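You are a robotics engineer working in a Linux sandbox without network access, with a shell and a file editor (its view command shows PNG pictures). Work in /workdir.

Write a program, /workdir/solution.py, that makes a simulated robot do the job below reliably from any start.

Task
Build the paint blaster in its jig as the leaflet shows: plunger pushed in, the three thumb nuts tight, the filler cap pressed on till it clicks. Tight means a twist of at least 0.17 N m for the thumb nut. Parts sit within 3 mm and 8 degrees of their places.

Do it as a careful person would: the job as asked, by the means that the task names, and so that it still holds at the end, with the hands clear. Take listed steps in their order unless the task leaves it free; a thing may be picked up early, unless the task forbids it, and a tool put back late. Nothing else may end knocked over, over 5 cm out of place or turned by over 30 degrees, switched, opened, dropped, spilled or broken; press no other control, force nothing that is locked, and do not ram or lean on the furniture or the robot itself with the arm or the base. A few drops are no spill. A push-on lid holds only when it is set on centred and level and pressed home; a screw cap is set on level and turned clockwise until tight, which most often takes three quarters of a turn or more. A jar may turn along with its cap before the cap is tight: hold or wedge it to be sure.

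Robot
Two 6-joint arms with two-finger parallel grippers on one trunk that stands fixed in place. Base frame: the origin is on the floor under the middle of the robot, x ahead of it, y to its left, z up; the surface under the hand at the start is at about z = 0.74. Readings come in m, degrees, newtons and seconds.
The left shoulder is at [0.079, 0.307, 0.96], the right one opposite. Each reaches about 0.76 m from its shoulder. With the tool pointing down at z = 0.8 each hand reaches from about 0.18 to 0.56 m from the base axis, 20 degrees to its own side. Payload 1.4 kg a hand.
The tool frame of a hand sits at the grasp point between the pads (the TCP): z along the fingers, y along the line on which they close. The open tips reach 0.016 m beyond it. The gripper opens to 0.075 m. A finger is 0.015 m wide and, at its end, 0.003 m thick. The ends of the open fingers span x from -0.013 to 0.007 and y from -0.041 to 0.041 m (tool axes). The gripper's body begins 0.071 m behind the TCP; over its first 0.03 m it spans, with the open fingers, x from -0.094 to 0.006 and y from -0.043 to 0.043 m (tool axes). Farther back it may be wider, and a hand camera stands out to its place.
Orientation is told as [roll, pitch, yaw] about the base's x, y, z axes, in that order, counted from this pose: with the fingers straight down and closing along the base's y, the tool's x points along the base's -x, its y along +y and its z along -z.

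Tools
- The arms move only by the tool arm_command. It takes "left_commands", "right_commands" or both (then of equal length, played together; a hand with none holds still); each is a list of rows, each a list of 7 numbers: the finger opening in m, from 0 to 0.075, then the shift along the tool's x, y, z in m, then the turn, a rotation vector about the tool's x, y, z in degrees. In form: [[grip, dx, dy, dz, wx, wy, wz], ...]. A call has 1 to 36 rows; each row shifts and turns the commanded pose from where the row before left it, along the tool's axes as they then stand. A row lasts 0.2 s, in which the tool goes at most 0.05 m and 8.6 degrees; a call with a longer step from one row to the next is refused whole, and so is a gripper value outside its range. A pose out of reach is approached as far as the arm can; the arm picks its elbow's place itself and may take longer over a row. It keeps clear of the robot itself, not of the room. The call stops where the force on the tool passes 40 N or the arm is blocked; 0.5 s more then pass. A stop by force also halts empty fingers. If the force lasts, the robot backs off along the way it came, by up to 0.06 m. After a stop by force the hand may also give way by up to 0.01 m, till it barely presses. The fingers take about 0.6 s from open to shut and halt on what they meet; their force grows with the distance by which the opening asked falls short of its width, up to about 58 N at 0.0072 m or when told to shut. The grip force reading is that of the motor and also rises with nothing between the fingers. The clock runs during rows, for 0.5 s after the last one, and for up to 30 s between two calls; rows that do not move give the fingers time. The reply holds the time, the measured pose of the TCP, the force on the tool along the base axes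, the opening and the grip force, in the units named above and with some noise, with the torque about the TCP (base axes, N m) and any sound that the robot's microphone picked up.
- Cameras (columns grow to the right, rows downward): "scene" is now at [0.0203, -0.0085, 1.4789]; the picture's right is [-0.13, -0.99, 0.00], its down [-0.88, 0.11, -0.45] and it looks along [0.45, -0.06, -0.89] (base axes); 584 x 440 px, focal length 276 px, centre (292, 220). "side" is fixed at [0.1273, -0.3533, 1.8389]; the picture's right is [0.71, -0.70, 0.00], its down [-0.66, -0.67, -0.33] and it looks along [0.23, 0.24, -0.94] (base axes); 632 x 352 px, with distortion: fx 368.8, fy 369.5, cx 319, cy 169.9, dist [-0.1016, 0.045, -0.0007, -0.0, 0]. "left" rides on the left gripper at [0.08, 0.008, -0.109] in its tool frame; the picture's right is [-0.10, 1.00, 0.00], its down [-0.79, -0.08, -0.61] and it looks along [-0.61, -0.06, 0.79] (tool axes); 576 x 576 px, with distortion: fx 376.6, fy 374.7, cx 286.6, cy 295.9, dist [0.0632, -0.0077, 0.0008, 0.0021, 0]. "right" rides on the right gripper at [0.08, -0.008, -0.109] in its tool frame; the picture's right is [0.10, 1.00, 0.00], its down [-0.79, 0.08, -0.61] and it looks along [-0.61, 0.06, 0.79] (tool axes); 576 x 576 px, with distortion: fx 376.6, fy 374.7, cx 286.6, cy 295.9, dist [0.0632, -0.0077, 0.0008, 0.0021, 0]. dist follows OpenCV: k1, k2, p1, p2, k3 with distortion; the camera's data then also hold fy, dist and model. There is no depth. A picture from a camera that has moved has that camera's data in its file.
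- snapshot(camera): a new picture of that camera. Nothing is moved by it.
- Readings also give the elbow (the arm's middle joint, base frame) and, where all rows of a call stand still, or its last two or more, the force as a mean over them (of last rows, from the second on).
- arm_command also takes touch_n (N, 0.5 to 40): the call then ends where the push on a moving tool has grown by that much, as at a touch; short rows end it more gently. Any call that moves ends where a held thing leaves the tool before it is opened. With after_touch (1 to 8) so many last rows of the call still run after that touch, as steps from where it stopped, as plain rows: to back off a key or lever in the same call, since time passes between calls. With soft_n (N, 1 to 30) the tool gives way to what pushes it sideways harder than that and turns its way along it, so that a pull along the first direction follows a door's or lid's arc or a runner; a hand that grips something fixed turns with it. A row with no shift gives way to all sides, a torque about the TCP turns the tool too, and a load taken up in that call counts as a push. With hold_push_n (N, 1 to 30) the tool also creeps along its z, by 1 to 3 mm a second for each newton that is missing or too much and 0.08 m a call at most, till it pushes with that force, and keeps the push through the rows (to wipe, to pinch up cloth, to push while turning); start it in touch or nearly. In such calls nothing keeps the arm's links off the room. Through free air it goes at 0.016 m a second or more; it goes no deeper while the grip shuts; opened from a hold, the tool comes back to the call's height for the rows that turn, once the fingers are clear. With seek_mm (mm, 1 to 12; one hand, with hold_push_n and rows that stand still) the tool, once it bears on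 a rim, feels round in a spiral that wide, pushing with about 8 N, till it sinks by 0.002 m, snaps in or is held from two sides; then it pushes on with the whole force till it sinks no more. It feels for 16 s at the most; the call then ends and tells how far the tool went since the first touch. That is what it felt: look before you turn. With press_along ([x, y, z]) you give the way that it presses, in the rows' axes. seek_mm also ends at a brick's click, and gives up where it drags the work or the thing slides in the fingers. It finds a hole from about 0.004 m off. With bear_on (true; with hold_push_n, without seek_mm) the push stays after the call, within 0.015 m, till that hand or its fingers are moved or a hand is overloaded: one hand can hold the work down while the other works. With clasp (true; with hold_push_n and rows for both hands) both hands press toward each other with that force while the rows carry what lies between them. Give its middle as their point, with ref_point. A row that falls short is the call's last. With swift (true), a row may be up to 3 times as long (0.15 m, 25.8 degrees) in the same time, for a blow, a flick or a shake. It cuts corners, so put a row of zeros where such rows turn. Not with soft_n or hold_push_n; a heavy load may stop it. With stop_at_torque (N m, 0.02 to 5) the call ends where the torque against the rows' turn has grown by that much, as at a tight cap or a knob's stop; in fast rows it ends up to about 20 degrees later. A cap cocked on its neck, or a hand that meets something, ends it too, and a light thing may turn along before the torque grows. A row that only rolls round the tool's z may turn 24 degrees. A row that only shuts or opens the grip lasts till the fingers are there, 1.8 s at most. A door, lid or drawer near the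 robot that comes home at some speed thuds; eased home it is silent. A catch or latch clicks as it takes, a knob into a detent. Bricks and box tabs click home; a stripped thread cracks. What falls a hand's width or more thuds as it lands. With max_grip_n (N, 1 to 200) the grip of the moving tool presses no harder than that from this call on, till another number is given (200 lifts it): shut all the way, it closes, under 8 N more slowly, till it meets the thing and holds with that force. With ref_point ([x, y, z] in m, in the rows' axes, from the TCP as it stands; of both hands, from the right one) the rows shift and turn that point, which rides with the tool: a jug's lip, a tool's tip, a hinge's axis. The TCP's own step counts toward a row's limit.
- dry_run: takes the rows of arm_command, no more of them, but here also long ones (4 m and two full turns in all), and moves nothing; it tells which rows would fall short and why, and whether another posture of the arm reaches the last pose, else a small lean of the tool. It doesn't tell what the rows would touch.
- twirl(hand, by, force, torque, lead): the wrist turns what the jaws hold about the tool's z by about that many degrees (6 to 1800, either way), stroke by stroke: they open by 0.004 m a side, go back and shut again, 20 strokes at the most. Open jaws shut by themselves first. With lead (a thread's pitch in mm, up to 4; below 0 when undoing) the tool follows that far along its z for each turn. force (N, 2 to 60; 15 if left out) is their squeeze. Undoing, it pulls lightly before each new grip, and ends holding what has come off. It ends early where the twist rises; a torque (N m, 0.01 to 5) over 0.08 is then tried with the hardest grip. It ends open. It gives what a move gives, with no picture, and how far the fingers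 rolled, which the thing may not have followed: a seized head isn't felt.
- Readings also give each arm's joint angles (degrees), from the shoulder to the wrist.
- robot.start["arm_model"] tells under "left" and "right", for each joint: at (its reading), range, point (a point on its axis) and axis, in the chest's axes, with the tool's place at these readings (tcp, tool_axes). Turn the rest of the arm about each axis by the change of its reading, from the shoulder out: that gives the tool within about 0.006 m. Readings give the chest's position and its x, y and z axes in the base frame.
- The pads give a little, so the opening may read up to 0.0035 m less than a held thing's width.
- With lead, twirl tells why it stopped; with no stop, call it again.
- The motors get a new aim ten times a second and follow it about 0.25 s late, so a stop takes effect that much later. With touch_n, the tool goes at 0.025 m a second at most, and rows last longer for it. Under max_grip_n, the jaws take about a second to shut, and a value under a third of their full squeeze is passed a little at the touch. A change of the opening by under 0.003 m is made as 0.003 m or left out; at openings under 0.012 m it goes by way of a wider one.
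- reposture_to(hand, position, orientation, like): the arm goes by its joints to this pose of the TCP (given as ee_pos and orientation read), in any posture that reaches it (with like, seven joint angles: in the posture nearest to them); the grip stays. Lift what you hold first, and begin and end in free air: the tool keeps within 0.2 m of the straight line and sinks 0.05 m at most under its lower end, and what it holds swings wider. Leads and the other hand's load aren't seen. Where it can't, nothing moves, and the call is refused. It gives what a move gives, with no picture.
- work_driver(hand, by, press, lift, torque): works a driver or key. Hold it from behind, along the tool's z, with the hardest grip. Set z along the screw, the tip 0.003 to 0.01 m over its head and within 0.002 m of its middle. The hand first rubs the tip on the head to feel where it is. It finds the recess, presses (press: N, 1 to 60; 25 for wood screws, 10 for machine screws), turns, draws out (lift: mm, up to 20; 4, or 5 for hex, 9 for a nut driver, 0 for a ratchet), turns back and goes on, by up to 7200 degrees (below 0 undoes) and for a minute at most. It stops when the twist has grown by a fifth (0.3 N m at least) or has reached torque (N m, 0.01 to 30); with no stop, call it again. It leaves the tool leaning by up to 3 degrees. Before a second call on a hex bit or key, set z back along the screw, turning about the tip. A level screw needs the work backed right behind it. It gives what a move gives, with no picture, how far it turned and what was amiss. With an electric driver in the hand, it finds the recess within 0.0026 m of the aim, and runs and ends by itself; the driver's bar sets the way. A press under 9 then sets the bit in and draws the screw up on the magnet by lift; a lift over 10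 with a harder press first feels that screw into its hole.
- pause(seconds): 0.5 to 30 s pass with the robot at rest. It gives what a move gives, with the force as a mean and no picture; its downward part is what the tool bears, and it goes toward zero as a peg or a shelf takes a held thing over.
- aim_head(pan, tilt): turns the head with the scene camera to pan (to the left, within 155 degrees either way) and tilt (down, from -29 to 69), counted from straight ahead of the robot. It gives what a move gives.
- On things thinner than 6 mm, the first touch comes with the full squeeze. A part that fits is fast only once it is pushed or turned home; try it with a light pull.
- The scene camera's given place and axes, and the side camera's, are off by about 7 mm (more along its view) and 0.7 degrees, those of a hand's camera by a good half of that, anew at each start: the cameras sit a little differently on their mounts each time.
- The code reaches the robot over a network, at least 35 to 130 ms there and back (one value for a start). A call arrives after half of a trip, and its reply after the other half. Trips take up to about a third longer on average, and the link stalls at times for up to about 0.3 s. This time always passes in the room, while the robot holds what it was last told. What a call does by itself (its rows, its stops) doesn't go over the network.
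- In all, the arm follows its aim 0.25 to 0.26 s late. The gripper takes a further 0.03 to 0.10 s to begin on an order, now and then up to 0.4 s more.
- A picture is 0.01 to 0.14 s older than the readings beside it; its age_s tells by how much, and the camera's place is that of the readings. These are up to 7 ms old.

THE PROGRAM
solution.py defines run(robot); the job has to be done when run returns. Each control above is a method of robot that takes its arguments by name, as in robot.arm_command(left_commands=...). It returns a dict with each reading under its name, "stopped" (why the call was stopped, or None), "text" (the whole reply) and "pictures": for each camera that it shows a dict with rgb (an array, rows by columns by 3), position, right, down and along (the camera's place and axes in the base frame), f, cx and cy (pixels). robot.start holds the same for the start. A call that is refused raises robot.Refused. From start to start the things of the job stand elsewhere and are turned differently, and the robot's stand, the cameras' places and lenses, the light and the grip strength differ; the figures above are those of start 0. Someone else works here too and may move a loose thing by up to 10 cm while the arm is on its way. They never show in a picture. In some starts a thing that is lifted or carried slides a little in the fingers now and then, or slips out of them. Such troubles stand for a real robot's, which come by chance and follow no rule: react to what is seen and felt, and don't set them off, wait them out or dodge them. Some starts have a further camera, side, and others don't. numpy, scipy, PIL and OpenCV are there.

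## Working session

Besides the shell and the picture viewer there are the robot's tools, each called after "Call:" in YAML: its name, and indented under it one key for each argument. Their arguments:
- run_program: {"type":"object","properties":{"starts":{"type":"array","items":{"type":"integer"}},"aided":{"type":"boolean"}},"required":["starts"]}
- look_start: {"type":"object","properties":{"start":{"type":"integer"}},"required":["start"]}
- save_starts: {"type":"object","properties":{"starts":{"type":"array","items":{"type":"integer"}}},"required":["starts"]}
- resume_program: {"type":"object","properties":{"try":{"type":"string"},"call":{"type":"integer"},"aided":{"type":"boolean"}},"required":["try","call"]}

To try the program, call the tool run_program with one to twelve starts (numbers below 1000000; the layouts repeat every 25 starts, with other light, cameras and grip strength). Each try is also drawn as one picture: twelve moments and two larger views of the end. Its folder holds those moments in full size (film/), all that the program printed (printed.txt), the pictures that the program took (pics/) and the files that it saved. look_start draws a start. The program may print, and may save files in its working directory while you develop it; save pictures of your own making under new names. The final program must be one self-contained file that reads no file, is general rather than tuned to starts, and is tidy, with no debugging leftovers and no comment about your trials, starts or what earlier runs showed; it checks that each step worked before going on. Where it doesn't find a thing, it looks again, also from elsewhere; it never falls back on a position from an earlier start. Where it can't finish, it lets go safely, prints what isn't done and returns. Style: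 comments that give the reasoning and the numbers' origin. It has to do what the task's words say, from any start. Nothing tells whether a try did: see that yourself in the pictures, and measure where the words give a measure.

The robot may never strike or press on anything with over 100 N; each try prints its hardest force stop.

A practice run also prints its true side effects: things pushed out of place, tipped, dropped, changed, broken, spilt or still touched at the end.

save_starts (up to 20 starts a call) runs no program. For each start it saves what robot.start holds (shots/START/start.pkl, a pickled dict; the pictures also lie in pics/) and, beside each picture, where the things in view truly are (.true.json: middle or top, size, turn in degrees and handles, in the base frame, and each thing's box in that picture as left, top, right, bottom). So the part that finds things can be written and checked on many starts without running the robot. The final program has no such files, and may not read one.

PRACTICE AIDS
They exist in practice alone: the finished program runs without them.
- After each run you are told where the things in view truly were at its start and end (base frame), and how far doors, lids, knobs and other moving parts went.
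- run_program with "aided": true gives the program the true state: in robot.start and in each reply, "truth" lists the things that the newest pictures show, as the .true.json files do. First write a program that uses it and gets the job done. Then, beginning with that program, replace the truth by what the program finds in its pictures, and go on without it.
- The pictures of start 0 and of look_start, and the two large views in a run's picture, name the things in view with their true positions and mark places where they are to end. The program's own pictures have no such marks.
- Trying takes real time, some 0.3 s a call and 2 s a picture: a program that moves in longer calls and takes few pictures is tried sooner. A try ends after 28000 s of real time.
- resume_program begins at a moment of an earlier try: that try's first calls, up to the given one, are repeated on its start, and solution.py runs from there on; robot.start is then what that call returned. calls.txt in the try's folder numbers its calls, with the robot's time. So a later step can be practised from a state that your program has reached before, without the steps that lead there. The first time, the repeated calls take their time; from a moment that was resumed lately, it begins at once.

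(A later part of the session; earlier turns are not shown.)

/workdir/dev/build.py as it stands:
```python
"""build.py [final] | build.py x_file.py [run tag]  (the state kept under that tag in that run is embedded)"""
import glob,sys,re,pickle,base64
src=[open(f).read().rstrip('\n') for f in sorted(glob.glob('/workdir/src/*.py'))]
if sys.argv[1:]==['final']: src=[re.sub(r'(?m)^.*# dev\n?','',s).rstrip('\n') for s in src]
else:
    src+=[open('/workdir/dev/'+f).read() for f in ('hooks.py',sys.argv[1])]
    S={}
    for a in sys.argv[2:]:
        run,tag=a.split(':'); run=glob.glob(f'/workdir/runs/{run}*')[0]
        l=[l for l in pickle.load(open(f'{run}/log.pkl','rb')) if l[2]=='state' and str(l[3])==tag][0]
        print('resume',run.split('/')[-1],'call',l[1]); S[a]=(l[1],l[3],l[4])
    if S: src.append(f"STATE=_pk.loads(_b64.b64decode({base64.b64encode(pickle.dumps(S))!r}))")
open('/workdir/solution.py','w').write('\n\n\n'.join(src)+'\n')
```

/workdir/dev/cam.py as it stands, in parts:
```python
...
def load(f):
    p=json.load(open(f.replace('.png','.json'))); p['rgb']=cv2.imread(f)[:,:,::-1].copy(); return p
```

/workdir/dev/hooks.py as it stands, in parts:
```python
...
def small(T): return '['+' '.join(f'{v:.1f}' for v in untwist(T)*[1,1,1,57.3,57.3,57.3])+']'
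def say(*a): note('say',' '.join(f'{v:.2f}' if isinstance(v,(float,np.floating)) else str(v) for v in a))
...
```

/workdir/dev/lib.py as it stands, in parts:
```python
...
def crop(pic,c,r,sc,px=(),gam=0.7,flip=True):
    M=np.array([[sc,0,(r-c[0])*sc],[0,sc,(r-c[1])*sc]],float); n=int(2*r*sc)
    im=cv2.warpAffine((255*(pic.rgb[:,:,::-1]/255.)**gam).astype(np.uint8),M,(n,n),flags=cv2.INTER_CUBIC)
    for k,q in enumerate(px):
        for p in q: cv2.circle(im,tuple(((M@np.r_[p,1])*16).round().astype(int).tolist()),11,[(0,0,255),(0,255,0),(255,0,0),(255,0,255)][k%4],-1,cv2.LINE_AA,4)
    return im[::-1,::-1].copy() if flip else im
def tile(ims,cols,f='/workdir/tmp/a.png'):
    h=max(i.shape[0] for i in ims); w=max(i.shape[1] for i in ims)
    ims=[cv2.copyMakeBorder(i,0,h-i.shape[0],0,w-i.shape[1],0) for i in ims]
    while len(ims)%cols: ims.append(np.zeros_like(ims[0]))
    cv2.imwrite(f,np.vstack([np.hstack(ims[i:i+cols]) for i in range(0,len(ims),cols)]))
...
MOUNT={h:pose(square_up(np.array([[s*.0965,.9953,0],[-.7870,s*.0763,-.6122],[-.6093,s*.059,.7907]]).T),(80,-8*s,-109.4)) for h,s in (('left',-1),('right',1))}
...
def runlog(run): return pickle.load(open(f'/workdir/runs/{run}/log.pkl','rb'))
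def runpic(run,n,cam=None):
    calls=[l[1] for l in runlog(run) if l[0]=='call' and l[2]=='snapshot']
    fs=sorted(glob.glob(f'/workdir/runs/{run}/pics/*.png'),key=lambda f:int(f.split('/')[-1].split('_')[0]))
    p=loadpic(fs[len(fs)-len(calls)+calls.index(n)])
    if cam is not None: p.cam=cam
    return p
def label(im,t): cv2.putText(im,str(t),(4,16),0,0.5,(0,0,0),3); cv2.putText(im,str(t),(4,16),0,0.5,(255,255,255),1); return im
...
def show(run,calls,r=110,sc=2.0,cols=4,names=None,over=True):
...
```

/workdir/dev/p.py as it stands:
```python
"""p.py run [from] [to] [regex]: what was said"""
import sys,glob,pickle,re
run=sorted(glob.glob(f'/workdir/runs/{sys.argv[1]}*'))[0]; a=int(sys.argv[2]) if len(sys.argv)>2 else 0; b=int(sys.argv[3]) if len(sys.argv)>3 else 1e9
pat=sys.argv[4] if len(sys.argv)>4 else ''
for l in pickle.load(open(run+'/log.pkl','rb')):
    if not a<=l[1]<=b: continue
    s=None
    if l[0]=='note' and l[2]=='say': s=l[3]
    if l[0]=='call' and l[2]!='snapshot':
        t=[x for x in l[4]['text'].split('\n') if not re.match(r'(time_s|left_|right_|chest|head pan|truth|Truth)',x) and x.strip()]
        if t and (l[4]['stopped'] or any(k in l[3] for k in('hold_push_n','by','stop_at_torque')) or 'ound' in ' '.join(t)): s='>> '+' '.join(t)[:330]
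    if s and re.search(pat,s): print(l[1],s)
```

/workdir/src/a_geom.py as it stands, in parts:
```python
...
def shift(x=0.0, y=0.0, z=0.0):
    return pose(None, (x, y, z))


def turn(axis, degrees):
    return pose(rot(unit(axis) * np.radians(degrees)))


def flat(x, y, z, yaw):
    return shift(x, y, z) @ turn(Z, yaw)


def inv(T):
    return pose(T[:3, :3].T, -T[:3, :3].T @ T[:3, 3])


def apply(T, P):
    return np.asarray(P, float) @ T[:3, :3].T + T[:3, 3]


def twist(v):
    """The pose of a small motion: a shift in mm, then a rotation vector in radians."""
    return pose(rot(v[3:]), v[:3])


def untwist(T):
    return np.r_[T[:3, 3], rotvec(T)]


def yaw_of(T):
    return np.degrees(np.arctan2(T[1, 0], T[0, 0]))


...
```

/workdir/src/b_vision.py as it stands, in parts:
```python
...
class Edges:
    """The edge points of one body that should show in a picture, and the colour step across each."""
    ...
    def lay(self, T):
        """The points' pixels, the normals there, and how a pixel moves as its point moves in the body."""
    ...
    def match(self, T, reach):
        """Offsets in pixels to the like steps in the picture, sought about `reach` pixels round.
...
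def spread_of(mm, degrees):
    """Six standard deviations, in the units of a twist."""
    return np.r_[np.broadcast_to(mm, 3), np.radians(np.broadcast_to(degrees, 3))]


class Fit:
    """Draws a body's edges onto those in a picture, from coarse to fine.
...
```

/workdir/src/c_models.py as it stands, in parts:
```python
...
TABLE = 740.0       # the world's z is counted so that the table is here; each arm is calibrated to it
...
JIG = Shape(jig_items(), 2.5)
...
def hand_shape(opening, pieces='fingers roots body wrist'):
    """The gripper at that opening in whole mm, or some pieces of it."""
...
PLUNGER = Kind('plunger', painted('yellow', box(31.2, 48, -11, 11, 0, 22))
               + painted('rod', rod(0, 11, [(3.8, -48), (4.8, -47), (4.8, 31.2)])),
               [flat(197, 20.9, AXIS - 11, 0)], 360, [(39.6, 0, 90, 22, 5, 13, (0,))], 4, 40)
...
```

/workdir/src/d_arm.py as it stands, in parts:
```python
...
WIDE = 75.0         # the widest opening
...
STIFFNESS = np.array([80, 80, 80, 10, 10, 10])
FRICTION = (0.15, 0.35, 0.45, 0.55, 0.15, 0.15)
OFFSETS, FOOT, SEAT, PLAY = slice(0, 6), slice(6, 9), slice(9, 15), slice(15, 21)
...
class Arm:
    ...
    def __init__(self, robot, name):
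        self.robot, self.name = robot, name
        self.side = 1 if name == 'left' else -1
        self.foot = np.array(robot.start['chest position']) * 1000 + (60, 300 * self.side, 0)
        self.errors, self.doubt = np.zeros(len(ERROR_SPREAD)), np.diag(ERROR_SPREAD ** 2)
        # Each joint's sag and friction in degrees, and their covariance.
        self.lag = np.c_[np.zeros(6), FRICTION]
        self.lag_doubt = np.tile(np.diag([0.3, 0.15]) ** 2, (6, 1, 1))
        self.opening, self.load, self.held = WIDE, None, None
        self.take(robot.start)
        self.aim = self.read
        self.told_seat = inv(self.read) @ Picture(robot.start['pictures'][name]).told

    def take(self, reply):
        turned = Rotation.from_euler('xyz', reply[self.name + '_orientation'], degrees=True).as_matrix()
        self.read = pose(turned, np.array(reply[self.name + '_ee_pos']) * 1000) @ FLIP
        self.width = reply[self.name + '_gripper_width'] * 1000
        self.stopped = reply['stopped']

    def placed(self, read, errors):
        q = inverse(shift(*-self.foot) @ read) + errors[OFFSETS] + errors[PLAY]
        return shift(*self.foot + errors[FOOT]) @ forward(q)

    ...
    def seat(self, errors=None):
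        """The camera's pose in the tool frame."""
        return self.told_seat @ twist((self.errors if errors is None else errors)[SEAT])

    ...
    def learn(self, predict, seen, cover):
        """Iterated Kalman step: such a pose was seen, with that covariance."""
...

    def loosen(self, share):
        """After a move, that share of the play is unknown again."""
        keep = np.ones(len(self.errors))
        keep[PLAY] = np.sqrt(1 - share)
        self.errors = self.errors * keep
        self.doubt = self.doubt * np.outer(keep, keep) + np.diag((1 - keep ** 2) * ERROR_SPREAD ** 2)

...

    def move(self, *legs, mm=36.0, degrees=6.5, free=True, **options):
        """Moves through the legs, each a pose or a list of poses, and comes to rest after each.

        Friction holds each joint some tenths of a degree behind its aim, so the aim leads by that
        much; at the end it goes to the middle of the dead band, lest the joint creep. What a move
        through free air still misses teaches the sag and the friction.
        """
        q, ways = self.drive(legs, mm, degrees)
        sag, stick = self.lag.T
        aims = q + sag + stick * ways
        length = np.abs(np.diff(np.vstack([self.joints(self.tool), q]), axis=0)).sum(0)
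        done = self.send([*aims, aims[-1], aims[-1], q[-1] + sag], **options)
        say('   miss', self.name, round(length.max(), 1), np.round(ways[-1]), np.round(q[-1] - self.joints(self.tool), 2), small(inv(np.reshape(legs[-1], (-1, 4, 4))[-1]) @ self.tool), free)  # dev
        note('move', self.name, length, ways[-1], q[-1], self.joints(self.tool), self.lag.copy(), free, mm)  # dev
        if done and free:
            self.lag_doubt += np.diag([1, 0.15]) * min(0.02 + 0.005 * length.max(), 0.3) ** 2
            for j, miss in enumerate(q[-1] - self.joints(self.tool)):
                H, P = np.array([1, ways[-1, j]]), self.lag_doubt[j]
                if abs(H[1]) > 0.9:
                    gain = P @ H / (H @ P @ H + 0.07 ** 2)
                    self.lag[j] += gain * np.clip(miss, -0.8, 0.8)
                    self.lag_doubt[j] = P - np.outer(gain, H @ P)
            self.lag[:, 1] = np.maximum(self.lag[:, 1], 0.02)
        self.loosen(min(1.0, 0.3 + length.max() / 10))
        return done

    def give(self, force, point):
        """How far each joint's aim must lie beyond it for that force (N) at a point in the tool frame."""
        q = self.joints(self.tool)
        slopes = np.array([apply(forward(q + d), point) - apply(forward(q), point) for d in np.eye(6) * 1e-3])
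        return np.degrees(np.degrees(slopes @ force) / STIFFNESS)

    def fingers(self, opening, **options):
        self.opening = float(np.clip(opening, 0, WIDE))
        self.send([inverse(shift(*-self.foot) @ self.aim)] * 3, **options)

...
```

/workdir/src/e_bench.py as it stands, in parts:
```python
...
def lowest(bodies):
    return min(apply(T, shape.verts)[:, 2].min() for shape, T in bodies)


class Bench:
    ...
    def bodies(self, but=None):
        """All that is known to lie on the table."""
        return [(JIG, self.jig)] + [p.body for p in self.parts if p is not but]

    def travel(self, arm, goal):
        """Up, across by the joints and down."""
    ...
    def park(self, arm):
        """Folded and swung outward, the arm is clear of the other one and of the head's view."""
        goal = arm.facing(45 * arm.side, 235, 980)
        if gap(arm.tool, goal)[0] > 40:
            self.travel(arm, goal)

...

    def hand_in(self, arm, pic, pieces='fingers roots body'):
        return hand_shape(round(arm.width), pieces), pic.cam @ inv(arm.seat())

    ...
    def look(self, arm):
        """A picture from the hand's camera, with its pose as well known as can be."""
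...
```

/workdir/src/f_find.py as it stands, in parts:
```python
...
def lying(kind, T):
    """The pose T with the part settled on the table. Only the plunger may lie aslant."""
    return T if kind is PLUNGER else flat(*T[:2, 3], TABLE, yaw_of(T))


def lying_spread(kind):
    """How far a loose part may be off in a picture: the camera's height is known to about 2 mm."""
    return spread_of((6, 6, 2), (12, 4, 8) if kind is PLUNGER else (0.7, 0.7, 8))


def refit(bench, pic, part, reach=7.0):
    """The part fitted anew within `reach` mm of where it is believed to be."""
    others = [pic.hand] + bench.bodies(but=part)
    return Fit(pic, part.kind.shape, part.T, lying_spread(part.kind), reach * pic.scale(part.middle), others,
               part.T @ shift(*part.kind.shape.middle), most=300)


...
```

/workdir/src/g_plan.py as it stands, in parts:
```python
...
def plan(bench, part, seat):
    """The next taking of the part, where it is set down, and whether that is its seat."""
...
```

```bash
cd /workdir; python - <<'E'
def sub(f,a,b,n=1):
    s=open(f).read(); assert s.count(a)>=1,(f,a); open(f,'w').write(s.replace(a,b,n))
sub('src/d_arm.py',"def move(self, *legs, mm=36.0, degrees=6.5, free=True, **options):","def move(self, *legs, mm=36.0, degrees=6.5, free=True, push=0.0, **options):")
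sub('src/d_arm.py',"        sag, stick = self.lag.T\n","        sag, stick = self.lag[:, 0] + self.give(-push * Z, (0, 0, 10)), self.lag[:, 1]\n        free = free and not push\n")
sub('src/d_arm.py',"FRICTION = (0.15, 0.35, 0.45, 0.55, 0.15, 0.15)","FRICTION = (0.3, 0.48, 0.25, 0.35, 0.28, 0.28)")
sub('src/d_arm.py',"np.diag([0.3, 0.15]) ** 2","np.diag([0.3, 0.1]) ** 2")
sub('src/d_arm.py',"np.diag([1, 0.15]) * min","np.diag([1, 0.03]) * min")
sub('src/d_arm.py',"+ 0.07 ** 2)","+ 0.15 ** 2)")
s=open('src/d_arm.py').read(); import re
s=re.sub(r"(?m)^        say\('   miss'.*\n","",s)
s=s.replace('''    def loosen(self''','''    def touched(self, z):
        """Learns from the finger tips resting lightly on that level."""
        tips = hand_shape(round(self.width), 'fingers').verts
        tip = shift(*tips[apply(self.tool, tips)[:, 2].argmin()])
        # The links bend by about 0.4 mm under such a touch, which the readings miss.
        seen = shift(*(self.tool @ tip)[:2, 3], z - 0.4)
        say('touched', (self.tool @ tip)[2, 3] - z + 0.4)  # dev
        self.learn(lambda e: shift(*(self.placed(self.read, e) @ tip)[:3, 3]), seen, np.diag([1e4, 1e4, 0.3 ** 2, 1, 1, 1]))

    def loosen(self''')
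s=s.replace("        self.stopped = reply['stopped']\n","        self.force, self.moment = (np.array(reply[self.name + key]) for key in ('_force', '_moment'))\n        self.stopped = reply['stopped']\n")
open('src/d_arm.py','w').write(s)
sub('src/f_find.py','''def lying_spread(kind):
    """How far a loose part may be off in a picture: the camera's height is known to about 2 mm."""
    return spread_of((6, 6, 2), (12, 4, 8) if kind is PLUNGER else (0.7, 0.7, 8))''','''def lying_spread(kind):
    """How far a loose part may be off. Its apparent size tells its height less well than the arm does."""
    return spread_of((6, 6, 2), (12, 4, 8)) if kind is PLUNGER else spread_of((6, 6, 0.4), (0.5, 0.5, 8))''')
E
cat > src/h_handle.py <<'E'
# ---------------------------------------------------------------------------------------------
# Taking and setting down.
# ---------------------------------------------------------------------------------------------
class Again(Exception):
    """This attempt came to nothing; the part has to be looked for and taken anew."""


def take(bench, part, hold):
    """Takes the part off the table. Its pose in the tool frame is kept as arm.held."""
    arm, grasp, kind = hold.arm, hold.grasp, part.kind
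    G = inv(part.T) @ hold.T @ grasp.T
    arm.opening = min(grasp.width + hold.spare, WIDE)
    bench.travel(arm, shift(z=60) @ part.T @ G)
    for rise, reach in ((22, 12), (0, 4)):
        pic = bench.look(arm)
        fit = refit(bench, pic, part, reach)
        say('take', kind.name, rise, fit.score, small(inv(part.T) @ fit.T))  # dev
        if fit.score < 0.3:
            raise Again
        part.T = lying(kind, fit.T)
        if rise:
            arm.move(shift(z=rise) @ part.T @ G)
    tips = lowest([(hand_shape(0, 'fingers'), part.T @ G)]) - TABLE
    if tips < 12:
        arm.move(shift(z=-tips - 6) @ part.T @ G, mm=5, free=False)
        say('F', arm.force)  # dev
        arm.touched(TABLE)
    for _ in range(3):
        arm.move(part.T @ G, mm=10)
        say('at', small(inv(part.T) @ arm.tool @ inv(G)))  # dev
        if abs(arm.tool[2, 3] - (part.T @ G)[2, 3]) < 1:
            break
    arm.fingers(0, max_grip_n=kind.squeeze)
    say('width', arm.width, grasp.width)  # dev
    if abs(arm.width - grasp.width + 1) > 4:
        raise Again
    error = untwist(inv(arm.tool) @ part.T @ G) * (1, 0, 1, 0.5, 1, 0.5)
    arm.load, arm.taken = part, twist(error) @ inv(G)
    arm.held = arm.taken
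    arm.move(shift(z=30) @ arm.tool)
    check_load(bench, arm, bench.look(arm))


def check_load(bench, arm, pic):
    part, tool = arm.load, pic.cam @ inv(arm.seat())
    frame = flat(*tool[:3, 3], yaw_of(tool @ turn(Z, 90)) + 90)
    fit = Fit(pic, part.kind.shape, tool @ arm.held, spread_of((2, 0.7, 0.4), (0.5, 0.7, 1.5)), 5,
              [pic.hand] + bench.bodies(but=part), frame, tool @ arm.taken)
    say('held', fit.score, small(inv(frame) @ fit.T @ inv(tool @ arm.taken) @ frame), arm.width, pic.fixed)  # dev
    if fit.score > 0.2:
        arm.held = inv(tool) @ fit.T
    part.T = tool @ arm.held


def bring(bench, arm, T, tolerance=1.0):
    """Brings the load to T by sight."""
    for _ in range(3):
        arm.move(T @ inv(arm.held), mm=10)
        check_load(bench, arm, bench.look(arm))
        off = untwist(inv(T) @ arm.load.T)
        say('off', small(inv(T) @ arm.load.T))  # dev
        if np.linalg.norm(off[:2]) < tolerance:
            break


def feel_in(arm, T):
    """Lowers the load to its seat at T; where it lands on a rim, it is slid round in widening circles."""
    def height():
        return (arm.tool @ arm.held)[2, 3] - T[2, 3]

    rim = arm.load.kind.rim
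    arm.move(shift(z=-2) @ T @ inv(arm.held), mm=2.5, free=False)
    say('down', small(inv(T) @ arm.tool @ arm.held), arm.force)  # dev
    for radius in (2, 3.5, 5, 6.5, 8):
        if height() < 1.0:
            break
        level = shift(z=height() - 1) @ T @ inv(arm.held)
        ring = [shift(radius * np.cos(a), radius * np.sin(a)) @ level for a in np.arange(15) * np.pi / 6]
        arm.move(ring + [level], mm=2.5, push=1.5)
        say('ring', radius, small(inv(T) @ arm.tool @ arm.held), arm.force)  # dev
    arm.move(shift(z=height() - 1) @ T @ inv(arm.held), push=5)
    say('push', small(inv(T) @ arm.tool @ arm.held), arm.force)  # dev


def set_in(bench, part, hold):
    arm, kind = hold.arm, part.kind
    T = hold.T
    bench.travel(arm, shift(z=kind.rim + 25) @ T @ inv(arm.held))
    check_load(bench, arm, bench.look(arm))
    bring(bench, arm, shift(z=kind.rim + 3) @ T)
    feel_in(arm, T)
    check_load(bench, arm, bench.look(arm))
    say('pressed', small(inv(T) @ part.T))  # dev
    let_go(bench, arm, hold.spare)
    part.seated = True
    pic = bench.look(arm)
    fit = Fit(pic, kind.shape, T, spread_of(2, 3), 7.5, [pic.hand] + bench.bodies(but=part))
    part.T = T
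    say('RESULT', kind.name, fit.score, small(inv(T) @ fit.T))  # dev


def let_go(bench, arm, spare):
    arm.move(arm.tool, free=False)
    arm.fingers(arm.width + spare + 1)
    arm.load = None
    arm.move(shift(z=45) @ arm.tool)


def lay_down(bench, part, hold):
    arm = hold.arm
    bench.travel(arm, shift(z=15) @ hold.T @ inv(arm.held))
    arm.move(shift(z=-3) @ hold.T @ inv(arm.held), mm=6, free=False)
    say('laid', small(inv(hold.T) @ arm.tool @ arm.held), arm.force)  # dev
    part.T = lying(part.kind, arm.tool @ arm.held)
    let_go(bench, arm, hold.spare)


def install(bench, part, seat):
    for _ in range(3):
        first, end, home = plan(bench, part, seat)
        say('PLAN', part.kind.name, first.arm.name, first.grasp.lean, home)  # dev
        for arm in bench.arms:
            if arm is not first.arm:
                bench.park(arm)
        take(bench, part, first)
        if home:
            return set_in(bench, part, end)
        lay_down(bench, part, end)
E
cd dev; python t5.py "(5,8,9,13,21,4)" | cut -c1-230; cd ..; python dev/build.py x_try.py
```

```text
5 16 cha:R10 blo:R10 cyl:FAIL the pum plu:L35 noz:R-24>R0 bar:R0 spr:L28 tri:R41>R10 tan:L20 cov:L0 nut:R28 nut:R20 nut:R10 cap:R20
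8 6 cha:R28 blo:R20 cyl:FAIL the pum plu:L10>R20 noz:R10 bar:R10 spr:L46 tri:R20 tan:L35>L35 cov:L10 nut:L10 nut:R0 nut:R20 cap:R28
9 12 cha:R0 blo:R10 cyl:R28>R0 plu:L46(1.7)>R-12 noz:R0>R0 bar:R0 spr:L10 tri:FAIL the tri tan:L35 cov:L20 nut:R10 nut:R0 nut:R0 cap:R-24
13 14 cha:L-12 blo:R28 cyl:R0 plu:L20 noz:R0 bar:FAIL the bar spr:L10 tri:R20 tan:L20>L10 cov:L0>L0 nut:L28 nut:R0 nut:L10 cap:L28
21 7 cha:L10 blo:R28 cyl:R20>L10 plu:L0>R28 noz:R0>R10 bar:R20 spr:L28>L10 tri:FAIL the tri tan:L35 cov:L0 nut:L0 nut:R35 nut:L28 cap:R35
4 6 cha:R20 blo:R0>L10 cyl:FAIL the pum plu:L41 noz:R35>R10 bar:R10 spr:L35>L10 tri:FAIL the tri tan:L35 cov:L10 nut:R35 nut:R0 nut:R20 cap:R28
```

Call:
run_program:
  starts: [13]
  aided: true

```text
start 13: the program ran to its end; ended at 663 s after 246 calls; force stops 1, the hardest at 40 N; side effects: none; picture: runs/017_start13/film.png
truly, at the start (base frame, m): pump cylinder middle [0.403, -0.362, 0.754], turned 110.0 degrees; blaster plunger middle [0.561, 0.262, 0.749], turned -85.0 degrees; valve block middle [0.578, -0.181, 0.753], turned 136.0 degrees; blaster barrel middle [0.226, -0.29, 0.748], turned -133.0 degrees; nozzle middle [0.485, -0.207, 0.749], turned -100.0 degrees; blaster trigger middle [0.294, -0.26, 0.746], turned 180.0 degrees; trigger spring middle [0.442, 0.249, 0.746], turned -97.0 degrees; air chamber middle [0.253, -0.021, 0.753], turned -119.0 degrees; blaster tank middle [0.571, 0.131, 0.761], turned 155.0 degrees; blaster cover middle [0.288, 0.412, 0.754], turned -115.0 degrees; filler cap middle [0.386, -0.159, 0.746], turned -28.0 degrees; thumb nut middle [0.571, 0.027, 0.745], turned -149.0 degrees; thumb nut middle [0.398, -0.239, 0.745], turned -64.0 degrees; thumb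 nut middle [0.267, -0.158, 0.745], turned -144.0 degrees; studded blaster shell middle [0.375, 0.066, 0.771], turned -90.0 degrees
truly, at the end (base frame, m): pump cylinder middle [0.401, 0.018, 0.765], turned -90.0 degrees; blaster plunger middle [0.561, 0.262, 0.749], turned -85.0 degrees; valve block middle [0.415, 0.078, 0.763], turned -90.0 degrees; blaster barrel middle [0.287, -0.167, 0.748], turned -152.0 degrees; nozzle middle [0.432, -0.044, 0.765], turned -90.0 degrees; blaster trigger middle [0.294, -0.26, 0.746], turned 180.0 degrees; air chamber middle [0.253, -0.021, 0.753], turned -119.0 degrees; blaster tank middle [0.571, 0.131, 0.761], turned 155.0 degrees; blaster cover middle [0.378, 0.056, 0.793], turned -90.0 degrees; filler cap middle [0.386, -0.159, 0.746], turned -28.0 degrees; thumb nut middle [0.571, 0.027, 0.745], turned -149.0 degrees; thumb nut middle [0.398, -0.239, 0.745], turned -64.0 degrees; thumb nut middle [0.266, -0.157, 0.746], turned -142.0 degrees; plunger rest middle [0.5, 0.415, 0.745], turned -90.0 degrees
FAILED air chamber Again()
FAILED barrel Again()
FAILED trigger Again()
FAILED tank Again()
calls 246 cpu 39
```

```bash
cd /workdir; python dev/p.py 017 0 400 'PLAN|RESULT|down|ring|push|touched|width|FAIL|>>|off'
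```

```text
22 PLAN air chamber left 10 True
31 width 0.00 42
31 FAILED air chamber Again()
35 PLAN valve block right 28 True
43 width 49.70 50
50 off [-0.6 0.5 1.1 0.1 -1.0 -0.1]
51 down [-7.1 4.2 17.6 0.4 2.0 -0.0] [-2.1 -3.   5.2]
52 ring 2 [-3.0 2.0 18.2 0.3 0.4 0.2] [2.9 2.9 2.1]
53 ring 3.50 [1.2 -1.2 9.9 -0.3 -0.5 0.1] [-0.5 -1.1 -1.5]
54 ring 5 [0.9 -0.6 1.2 -0.2 -0.5 0.1] [ 0.4  0.6 -0.7]
56 ring 6.50 [0.1 -0.4 0.5 -0.2 -0.2 0.1] [-1.3 -1.4  2.4]
57 push [1.1 -0.3 0.0 -0.1 -0.2 -0.1] [0.  0.2 5.9]
62 RESULT valve block 0.41 [0.3 0.2 0.1 -0.1 0.7 -0.4]
62 PLAN pump cylinder right 10 True
69 touched 1.00
73 width 23.10 24.40
80 off [1.8 1.6 -0.9 0.3 -0.3 -0.3]
82 off [-0.2 1.5 2.0 0.0 -0.1 -0.0]
84 off [-1.6 -0.8 -0.1 -0.1 -0.1 0.5]
85 down [-1.2 -0.7 5.7 -0.1 0.5 -0.3] [-2.  -3.2  3.2]
86 ring 2 [-1.3 -0.9 6.3 0.1 0.2 -0.0] [3.8 1.6 0.7]
87 ring 3.50 [-1.8 -1.1 5.9 -0.2 0.3 -0.1] [ 0.9 -0.1  0.9]
88 ring 5 [1.8 -1.0 2.4 -0.1 -0.1 -0.1] [-4.  -3.1 -0.9]
90 ring 6.50 [0.0 -1.5 1.3 -0.0 -0.2 0.2] [-2.6 -3.3  2.3]
92 ring 8 [-0.1 -0.9 1.5 0.2 -0.0 0.1] [2.1 2.5 2.3]
93 push [0.2 -0.8 0.4 0.3 0.1 0.1] [2.2 1.8 5.8]
98 RESULT pump cylinder 0.37 [3.3 -0.4 2.6 -0.9 -2.9 0.0]
98 PLAN nozzle right 0 True
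104 touched 1.35
106 width 44.40 45
112 off [0.4 -2.1 -1.4 -0.4 -0.2 0.2]
114 off [-0.2 0.3 -0.1 -0.2 -0.1 0.1]
115 down [-0.3 -1.1 4.0 -0.1 -0.1 0.1] [-1.8 -0.4  3.3]
116 ring 2 [-0.0 0.2 3.8 0.2 0.0 0.0] [1.6 1.2 2.3]
117 ring 3.50 [0.5 1.0 3.8 0.1 0.2 -0.2] [4.6 2.6 0. ]
118 ring 5 [-2.2 -0.3 3.4 0.2 0.4 0.3] [-3.7 -2.4  2.9]
120 ring 6.50 [-0.0 -2.5 0.8 -0.4 -0.3 0.4] [-5.5 -3.2  1.6]
121 push [-0.5 -2.2 0.0 -0.4 -0.2 0.3] [-3.1 -3.5  5.4]
126 RESULT nozzle 0.62 [-0.4 -2.5 2.9 -1.8 2.5 -0.4]
126 PLAN barrel right -12 False
131 touched 1.11
133 width 10.90 12.20
141 PLAN barrel right 10 True
144 FAILED barrel Again()
148 PLAN spring left 10 True
152 take spring 22 0.71 [2.3 0.3 -0.0 0.0 -0.0 -0.7]
154 take spring 0 0.69 [0.1 -1.1 -0.1 -0.0 -0.1 -0.5]
155 touched -1.04
159 width 21.30 22
166 off [40.7 -5.3 8.8 -1.5 -5.3 44.9]
168 off [35.4 -5.2 6.2 -0.7 -5.6 45.6]
170 off [31.8 -3.1 2.6 -0.2 -5.5 43.7]
171 down [46.7 6.5 6.3 -0.0 -9.6 44.4] [-1.7  4.4  4. ]
173 ring 2 [27.3 4.2 6.3 0.9 -5.7 43.8] [ 0.  -0.2  0.6]
175 ring 3.50 [27.0 5.4 5.9 1.2 -5.7 44.0] [-2.5  0.2  0. ]
177 ring 5 [28.3 5.0 6.2 1.1 -6.0 43.5] [-1.6  1.3 -0.2]
179 ring 6.50 [27.0 5.8 6.1 1.2 -5.6 43.8] [-2.5  1.6 -0.8]
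181 ring 8 [27.1 3.5 6.2 0.8 -5.3 43.9] [-1.1 -0.2  0.5]
182 push [25.9 13.5 3.6 3.5 -6.2 44.5] [ 0.6 -1.   4.1]
187 RESULT spring 0.05 [0.0 -0.6 0.3 -0.0 -0.1 -0.2]
187 PLAN trigger right 20 True
197 touched 51.97
201 width 0.00 16.40
201 FAILED trigger Again()
205 PLAN tank left 20 False
208 FAILED tank Again()
212 PLAN cover left -12 True
216 >> left joints allow a turn about the tool's z of: [150.0, -90.0] stops so far: 1, the hardest at 40 N stopped in row 3 (left hand): the force on the tool passed its limit at 40 N (the readings are from after the stop); the commanded pose is now the measured one
221 width 15.40 13.50
227 off [18.9 2.1 7.3 3.0 2.4 -1.6]
229 off [-1.5 2.5 4.5 0.3 1.7 -1.4]
231 off [0.4 2.0 -2.3 0.0 -0.3 -0.3]
232 down [3.5 1.9 11.9 0.2 -1.2 -0.1] [-2.6  2.5  9. ]
233 ring 2 [3.7 2.3 12.4 0.4 -1.0 -0.3] [-2.5  2.9  4.5]
234 ring 3.50 [3.7 2.5 12.1 0.5 -1.2 -0.7] [-3.5  1.9  2.9]
235 ring 5 [3.2 2.7 12.2 0.4 -0.9 -0.3] [-2.2  1.2  2.3]
237 ring 6.50 [1.7 3.0 12.1 0.3 -0.9 0.0] [-4.1  1.6  2.8]
239 ring 8 [2.8 1.6 11.5 0.6 -1.0 0.1] [-2.1  2.6  2.4]
240 push [2.2 5.0 11.4 0.8 -0.7 -0.4] [ 1.6 -0.4  8.6]
245 RESULT cover 0.29 [5.4 -0.8 5.1 -2.9 -1.5 1.7]
```

```bash
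cd /workdir; python dev/p.py 017 22 31; python dev/p.py 017 141 144;  python dev/p.py 017 187 221; cd dev; python - <<'E'
from lib import *
L=runlog('017_start13')
for l in L:
    if l[2]=='move' and np.abs(l[6]-l[7]).max()>3 and l[10]: print(l[1],l[3],'want',l[6].round(),'got',l[7].round())
for l in L:
    if l[0]=='call' and l[1] in (23,163,189,190): print(l[1],[x for x in l[4]['text'].split('\n') if not x.startswith(('left_','right_','chest','time','head'))][:4])
show('017',[26,144,166,194,208,218],r=288,sc=0.7,cols=3) if 0 else None
print([l[1] for l in L if l[0]=='call' and l[2]=='snapshot'])
E
```

```text
22 PLAN air chamber left 10 True
25 take air chamber 22 0.70 [1.7 0.7 -0.8 0.0 -0.5 0.4]
27 take air chamber 0 0.65 [0.7 0.0 -1.2 0.0 -0.5 -0.0]
28 at [-2.1 -2.7 28.5 -0.4 0.2 -0.2]
29 at [-3.8 -7.1 32.3 -1.0 0.6 -0.3]
30 at [-8.8 -12.0 31.0 -2.0 1.4 0.3]
31 width 0.00 42
31 FAILED air chamber Again()
141 PLAN barrel right 10 True
144 take barrel 22 0.15 [8.3 -6.5 0.0 0.0 0.0 -18.2]
144 FAILED barrel Again()
187 RESULT spring 0.05 [0.0 -0.6 0.3 -0.0 -0.1 -0.2]
187 PLAN trigger right 20 True
190 take trigger 22 0.59 [12.3 1.2 -0.0 0.0 0.0 0.9]
193 take trigger 0 0.58 [-0.6 0.0 -0.0 0.0 0.0 0.0]
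197 F [-1.6  0.1  0.8]
197 touched 51.97
198 at [29.8 15.1 48.3 -2.7 0.2 15.6]
199 at [45.9 21.1 36.7 -1.6 -2.3 15.9]
200 at [41.4 20.5 36.4 -1.2 -1.5 15.6]
201 width 0.00 16.40
201 FAILED trigger Again()
205 PLAN tank left 20 False
208 take tank 22 0.00 [-0.5 0.4 0.0 -0.0 -0.0 0.4]
208 FAILED tank Again()
212 PLAN cover left -12 True
215 take cover 22 0.55 [1.7 -0.1 0.6 -0.4 -0.2 -0.0]
216 >> left joints allow a turn about the tool's z of: [150.0, -90.0] stops so far: 1, the hardest at 40 N stopped in row 3 (left hand): the force on the tool passed its limit at 40 N (the readings are from after the stop); the commanded pose is now the measured one
217 take cover 0 0.56 [-0.7 -0.8 0.5 -0.3 -0.1 0.3]
218 at [-2.9 19.9 0.7 1.6 -0.6 -3.0]
219 at [-2.0 18.6 0.5 1.4 -0.4 -2.3]
220 at [-1.7 16.8 0.9 1.4 -0.4 -1.8]
221 width 15.40 13.50
28 left want [-62.  36. 107.  29. -10. -61.] got [-62.  32. 106.  35. -10. -61.]
29 left want [-62.  36. 107.  29. -10. -61.] got [-62.  31. 106.  36. -10. -61.]
30 left want [-62.  36. 107.  29. -10. -61.] got [-62.  31. 106.  37. -10. -61.]
33 left want [-62.  27. 103.  44. -10. -60.] got [-62.  25. 100.  52. -10. -60.]
37 left want [ 49.  -2. 107.  73.  -1.  -8.] got [49. -1. 96. 82.  0. -8.]
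63 left want [ 49.  -2. 107.  73.  -1.  -8.] got [48. -1. 97. 82. -0. -8.]
99 left want [ 49.  -2. 107.  73.  -1.  -8.] got [49. -2. 97. 81. -1. -8.]
137 right want [  18.   16.  143.   12.    9. -137.] got [  16.    4.  138.   33.    8. -118.]
138 right want [  18.   21.  144.    7.    9. -137.] got [  16.    8.  140.   27.    7. -117.]
139 right want [  16.    8.  140.   27.    7. -117.] got [ 15.  -0. 133.  44.   6. -98.]
141 right want [ 15.  -5. 126.  56.   6. -98.] got [ 15.  -7. 115.  71.   4. -81.]
143 right want [ 31.  14. 125.  34.   8.  47.] got [ 34.   5. 124.  48.   6.  63.]
146 left want [49.  0. 86. 91. -1. -9.] got [49. -1. 89. 87. -1. -8.]
148 right want [ 34.   2. 117.  58.   6.  63.] got [ 36.  -4. 113.  72.   4.  78.]
150 right want [-47.   1. 104.  76.   1.   3.] got [-23.  12.  80.  88.  -1.  27.]
151 left want [ -8.  31. 102.  35.  -1.  -4.] got [ -7.  31. 106.  32.  -2.  -4.]
153 left want [ -8.  34. 105.  28.  -1.  -5.] got [ -7.  35. 108.  25.  -1.  -5.]
163 left want [ -26.   34.   99.   52.   -6. -159.] got [ -23.   31.  101.   50.   -5. -118.]
165 left want [ -26.   37.  101.   47.   -6. -158.] got [ -23.   35.  102.   46.   -5. -118.]
167 left want [ -26.   37.  101.   47.   -6. -160.] got [ -23.   36.  101.   47.   -6. -118.]
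169 left want [ -26.   37.  102.   47.   -5. -161.] got [ -24.   37.  101.   47.   -6. -118.]
171 left want [ -26.   38.  102.   45.   -6. -160.] got [ -24.   37.  102.   48.   -3. -117.]
173 left want [ -26.   37.  102.   47.   -6. -160.] got [ -25.   37.  102.   46.   -7. -117.]
175 left want [ -26.   37.  102.   47.   -6. -160.] got [ -25.   37.  102.   47.   -7. -117.]
177 left want [ -26.   37.  102.   46.   -6. -160.] got [ -25.   37.  102.   47.   -7. -117.]
179 left want [ -26.   37.  102.   46.   -6. -160.] got [ -25.   37.  102.   47.   -7. -117.]
181 left want [ -26.   37.  102.   46.   -6. -160.] got [ -25.   37.  102.   46.   -7. -117.]
182 left want [ -26.   37.  102.   47.   -6. -160.] got [ -25.   38.  101.   48.   -8. -116.]
184 left want [ -25.   38.  101.   48.   -8. -116.] got [-24.  36. 103.  42. -11. -75.]
186 left want [-24.  31.  99.  50. -12. -74.] got [-23.  30. 102.  46.  -8. -31.]
188 left want [ 50.  -2. 106.  73.  -2.  -9.] got [  3. -38. 134.  81.   1.  47.]
189 right want [  12.    7.  134.   43.  -19. -102.] got [-22.  11.  80.  88.  -0.  29.]
192 right want [  12.   11.  141.   32.  -19. -102.] got [-21.  11.  80.  88.  -0.  30.]
197 right want [  12.   19.  143.   23.  -19. -101.] got [  1.  -8. 152.  33. -17. -73.]
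198 right want [  8.  15. 133.  32. -19. -97.] got [  1.  -5. 139.  41. -15. -73.]
199 right want [  8.  16. 135.  32. -19. -97.] got [  1.  -4. 142.  39. -17. -72.]
200 right want [  8.  16. 135.  32. -19. -97.] got [  1.  -4. 142.  39. -17. -73.]
203 left want [  2. -36. 125.  89.   1.  48.] got [-60. -17. 125.  75.   1. 118.]
205 right want [  1. -10. 135.  51. -17. -73.] got [-11. -19. 129.  59. -13. -45.]
206 right want [-54.  11.  86.  83.   1.   9.] got [-39.  16.  74.  87.  -4.   6.]
207 left want [-19.  51.  65.  42.  -4. -11.] got [-60. -16. 124.  74.   1. 118.]
210 left want [-60. -15. 115.  83.   1. 118.] got [-60. -15. 124.  74.   1. 118.]
212 right want [-39.  19.  61.  97.  -4.   6.] got [-37.  17.  73.  88.  -4.   6.]
213 right want [-54.  11.  86.  83.   1.   9.] got [-53.  11.  94.  76.   1.  10.]
214 left want [ 32.  27. 109.  51.  -8.  28.] got [ 36.  33. 111.  44. -13.  24.]
216 left want [ 32.  31. 113.  44.  -8.  28.] got [ 36.  36. 111.  40. -13.  24.]
218 left want [ 32.  34. 114.  39.  -8.  28.] got [ 31.  36. 111.  41.  -9.  26.]
23 ["left joints allow a turn about the tool's z of: [50.0, -190.0]"]
163 ['left hand out of reach, approached as far as the arm can: row 1 (row 1: joint 6 at its end (1 is at the shoulder); short by 0.004 m and 3.0 degrees)', "left joints allow a turn about the tool's z of: [0.0, -240.0]"]
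189 ['right hand out of reach, approached as far as the arm can: row 1 (row 1: joint 4 at its end (1 is at the shoulder); short by 0.01 m and 4.0 degrees)', "right joints allow a turn about the tool's z of: [160.0, -90.0]"]
190 ['taken']
[3, 5, 7, 9, 11, 14, 16, 19, 21, 25, 27, 39, 41, 45, 48, 50, 58, 62, 66, 68, 75, 78, 80, 82, 84, 94, 98, 101, 103, 108, 110, 112, 114, 122, 126, 128, 130, 135, 144, 152, 154, 161, 164, 166, 168, 170, 183, 187, 190, 193, 208, 215, 217, 223, 225, 227, 229, 231, 241, 245]
```

```bash
cd /workdir/dev; python - <<'E'
from lib import *
import re
L=runlog('017_start13')
for l in L:
    if l[0]=='call' and l[2]!='snapshot' and l[1]<160:
        t=[x for x in l[4]['text'].split('\n') if not re.match(r'(left|right)(_| joints allow)|chest|time|head|[Tt]ruth|stops so',x) and x.strip()]
        if t or l[1] in (26,28,29): print(l[1],str(t)[:260],l[4]['left_force'],l[4]['left_ee_pos'],l[4]['left_orientation'])
print(L[5][4].keys() if L[5][0]=='call' else L[4][4].keys())
show('017',[25,27,161],r=288,sc=0.8,cols=3)
E
```

```text
26 ["left hand out of reach, approached as far as the arm can: row 2 (row 2: the arm would meet the robot's body; short by 0.008 m and 0.0 degrees)"] [-0.5, 0.9, -0.3] [0.2481, -0.0323, 0.7991] [2.3, -12.5, -124.0]
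28 ["left hand out of reach, approached as far as the arm can: row 1 (row 1: the arm would meet the robot's body; short by 0.005 m and 1.0 degrees)"] [0.7, 1.2, 0.6] [0.2481, -0.0323, 0.7992] [2.3, -12.5, -124.0]
29 ["left hand out of reach, approached as far as the arm can: row 4 (row 4: the arm would meet the robot's body; short by 0.004 m and 0.0 degrees)"] [-0.2, 0.8, 0.8] [0.2454, -0.0289, 0.8027] [1.6, -12.1, -123.9]
30 ["left hand out of reach, approached as far as the arm can: row 4 (row 4: the arm would meet the robot's body; short by 0.003 m and 0.0 degrees)"] [-0.6, 1.4, 1.0] [0.2438, -0.0226, 0.801] [0.5, -11.4, -123.1]
136 ['right hand out of reach, approached as far as the arm can: row 34 (row 34: joint 6 at its end (1 is at the shoulder); short by 0.005 m and 3.0 degrees)'] [1.0, 0.4, 0.7] [0.2104, 0.4769, 1.0183] [-0.4, -3.4, 40.2]
137 ['right hand out of reach, approached as far as the arm can: row 1 (row 1: joint 6 at its end (1 is at the shoulder); short by 0.003 m and 2.0 degrees)'] [0.1, 0.0, -0.2] [0.2104, 0.4769, 1.0183] [-0.4, -3.4, 40.2]
140 ['heard: thud'] [-0.4, 0.5, 0.1] [0.2104, 0.4769, 1.0183] [-0.4, -3.4, 40.2]
146 ['left hand out of reach, approached as far as the arm can: row 2 (row 2: joint 4 at its end (1 is at the shoulder); short by 0.03 m and 0.0 degrees)'] [-1.3, 0.5, -0.3] [0.2118, 0.4788, 1.047] [-0.1, -4.2, 40.2]
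149 ['right hand out of reach, approached as far as the arm can: row 29 (row 29: joint 4 at its end (1 is at the shoulder); short by 0.01 m and 5.0 degrees)'] [0.3, -0.3, -0.3] [0.212, 0.479, 1.0472] [-0.1, -4.3, 40.2]
dict_keys(['stopped', 'text', 'time_s', 'left_ee_pos', 'left_orientation', 'left_force', 'left_moment', 'left_gripper_width', 'left_finger_force', 'left_joint angles', 'left_elbow', 'right_ee_pos', 'right_orientation', 'right_force', 'right_moment', 'right_gripper_width', 'right_finger_force', 'right_joint angles', 'right_elbow', "left joints allow a turn about the tool's z of", 'chest position', 'chest axes', 'head pan, tilt', 'truth'])
```

View /workdir/tmp/a.png

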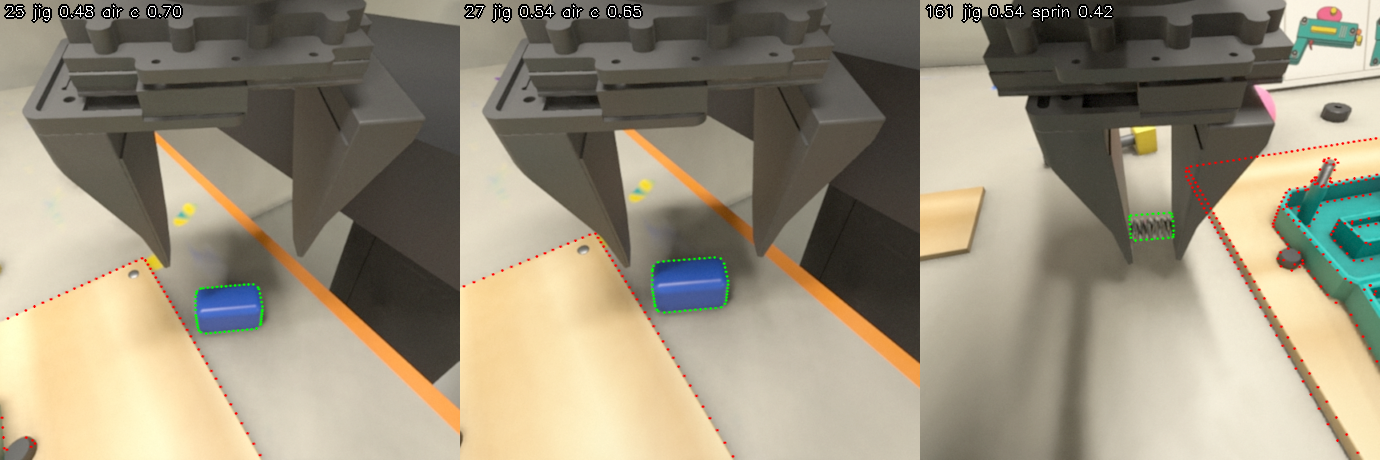

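```bash
cd /workdir/dev; python p.py 017 98 126; python - <<'E'
from lib import *
show('017',[108,114,122,126,50,62,84,98],r=100,sc=2.3,cols=4)
E
```

```text
98 RESULT pump cylinder 0.37 [3.3 -0.4 2.6 -0.9 -2.9 0.0]
98 PLAN nozzle right 0 True
101 take nozzle 22 0.72 [1.7 -0.2 0.1 -0.1 -0.1 0.2]
103 take nozzle 0 0.71 [2.1 -1.1 -0.3 -0.0 -0.0 0.4]
104 F [0.2 0.2 1.2]
104 touched 1.35
105 at [1.5 0.4 -0.4 -0.1 -0.0 -0.0]
106 width 44.40 45
108 held 0.58 [1.7 0.3 -0.7 -0.0 0.1 0.3] 44.40 False
110 held 0.49 [2.0 0.2 -0.5 -0.2 0.2 0.5] 44.40 False
112 held 0.51 [1.8 0.2 -0.5 -0.2 -0.0 0.6] 44.40 False
112 off [0.4 -2.1 -1.4 -0.4 -0.2 0.2]
114 held 0.46 [1.7 0.2 -0.4 -0.1 -0.2 0.7] 44.40 False
114 off [-0.2 0.3 -0.1 -0.2 -0.1 0.1]
115 down [-0.3 -1.1 4.0 -0.1 -0.1 0.1] [-1.8 -0.4  3.3]
116 ring 2 [-0.0 0.2 3.8 0.2 0.0 0.0] [1.6 1.2 2.3]
117 ring 3.50 [0.5 1.0 3.8 0.1 0.2 -0.2] [4.6 2.6 0. ]
118 ring 5 [-2.2 -0.3 3.4 0.2 0.4 0.3] [-3.7 -2.4  2.9]
120 ring 6.50 [-0.0 -2.5 0.8 -0.4 -0.3 0.4] [-5.5 -3.2  1.6]
121 push [-0.5 -2.2 0.0 -0.4 -0.2 0.3] [-3.1 -3.5  5.4]
122 held 0.45 [1.9 0.2 -0.5 -0.1 -0.1 0.6] 44.40 False
122 pressed [-0.6 -2.2 -0.2 -0.3 -0.3 0.3]
126 RESULT nozzle 0.62 [-0.4 -2.5 2.9 -1.8 2.5 -0.4]
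126 PLAN barrel right -12 False
```

View /workdir/tmp/a.png

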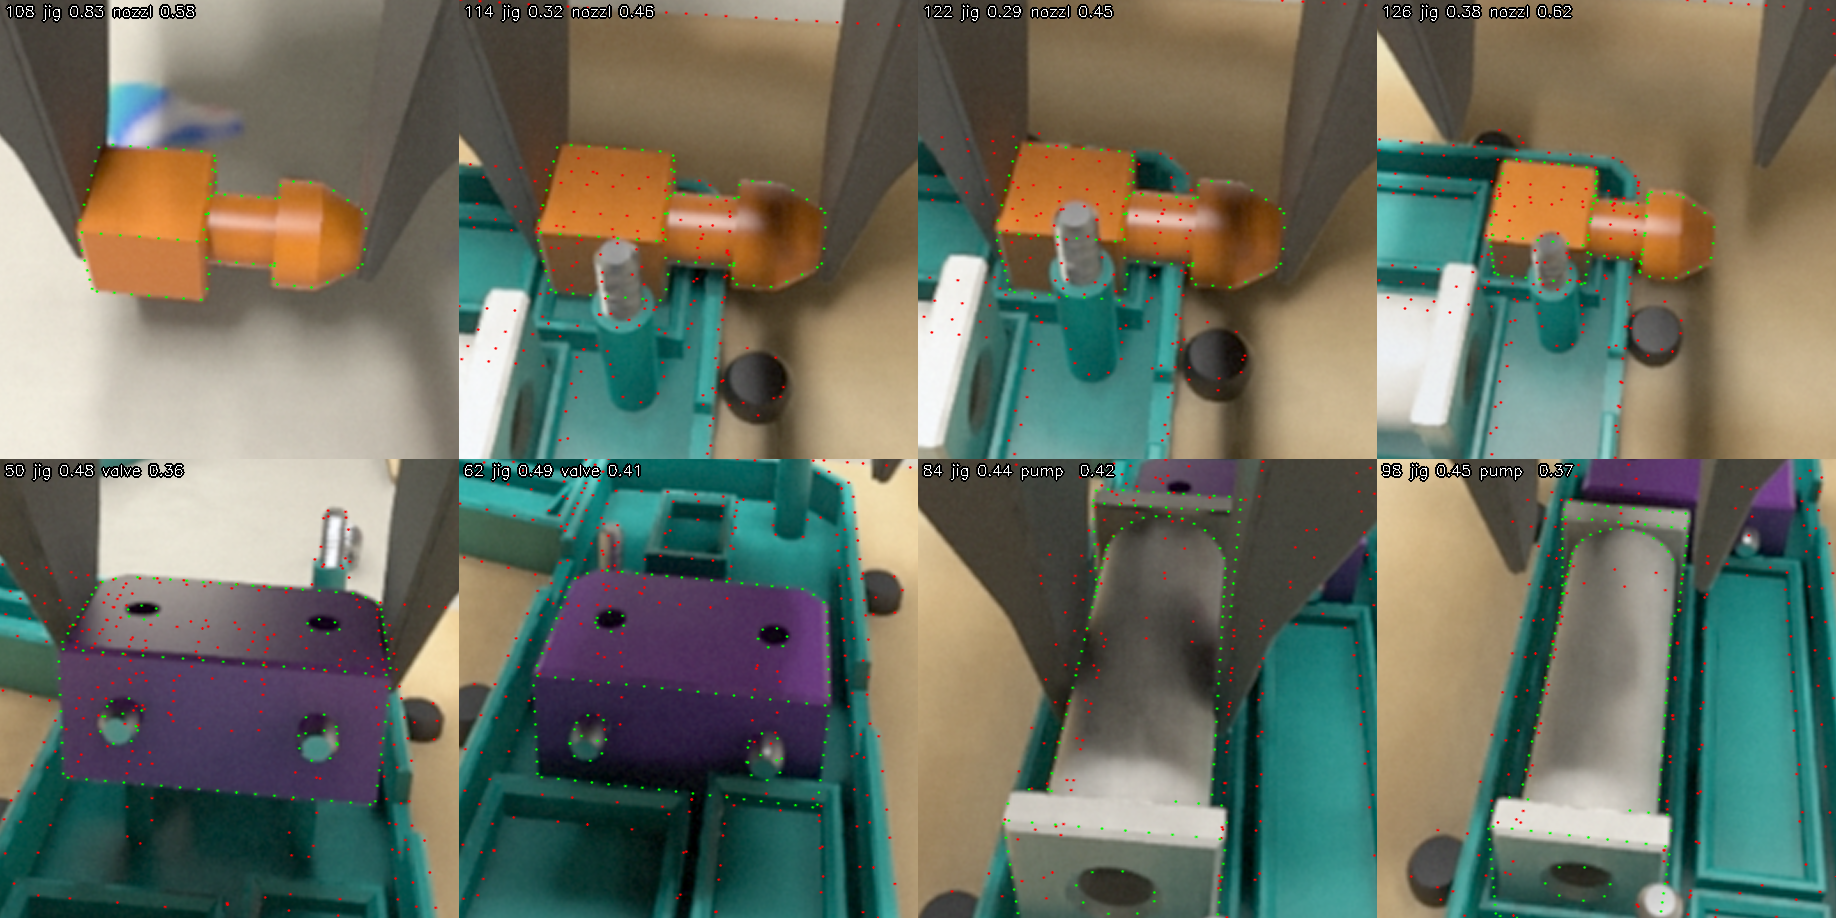

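```bash
cd /workdir/dev; cat >> lib.py <<'E'
def edgeview(pic,sh,T,others=(),c=None,r=288,sc=1.6,gam=0.6,most=1500):
    e=Edges(pic,sh,T,others,most); o,s,_=e.match(T,1.0); px=e.lay(T)[0]
    return crop(pic,pic.size/2 if c is None else c,r,sc,[px[s<0.3],px[s>=0.3]],gam=gam),np.average(s,weights=e.weight)
def lastfit(run,c,name): return [l for l in runlog(run) if l[2]=='fit' and l[3]==c and l[4]==name][-1]
E
python - <<'E'
from lib import *
run='017_start13'; ims=[]
for c in (114,78):
    l=lastfit(run,c,'jig'); pic=runpic(run,c,l[5]); T=l[7]
    hand=hand_shape(44 if c==114 else 23,'fingers roots body'),pic.cam@inv(MOUNT['right'])
    im,s=edgeview(pic,JIG,T,[hand]); ims.append(label(im,s))
tile(ims,2)
E
```

```text
(no output)
```

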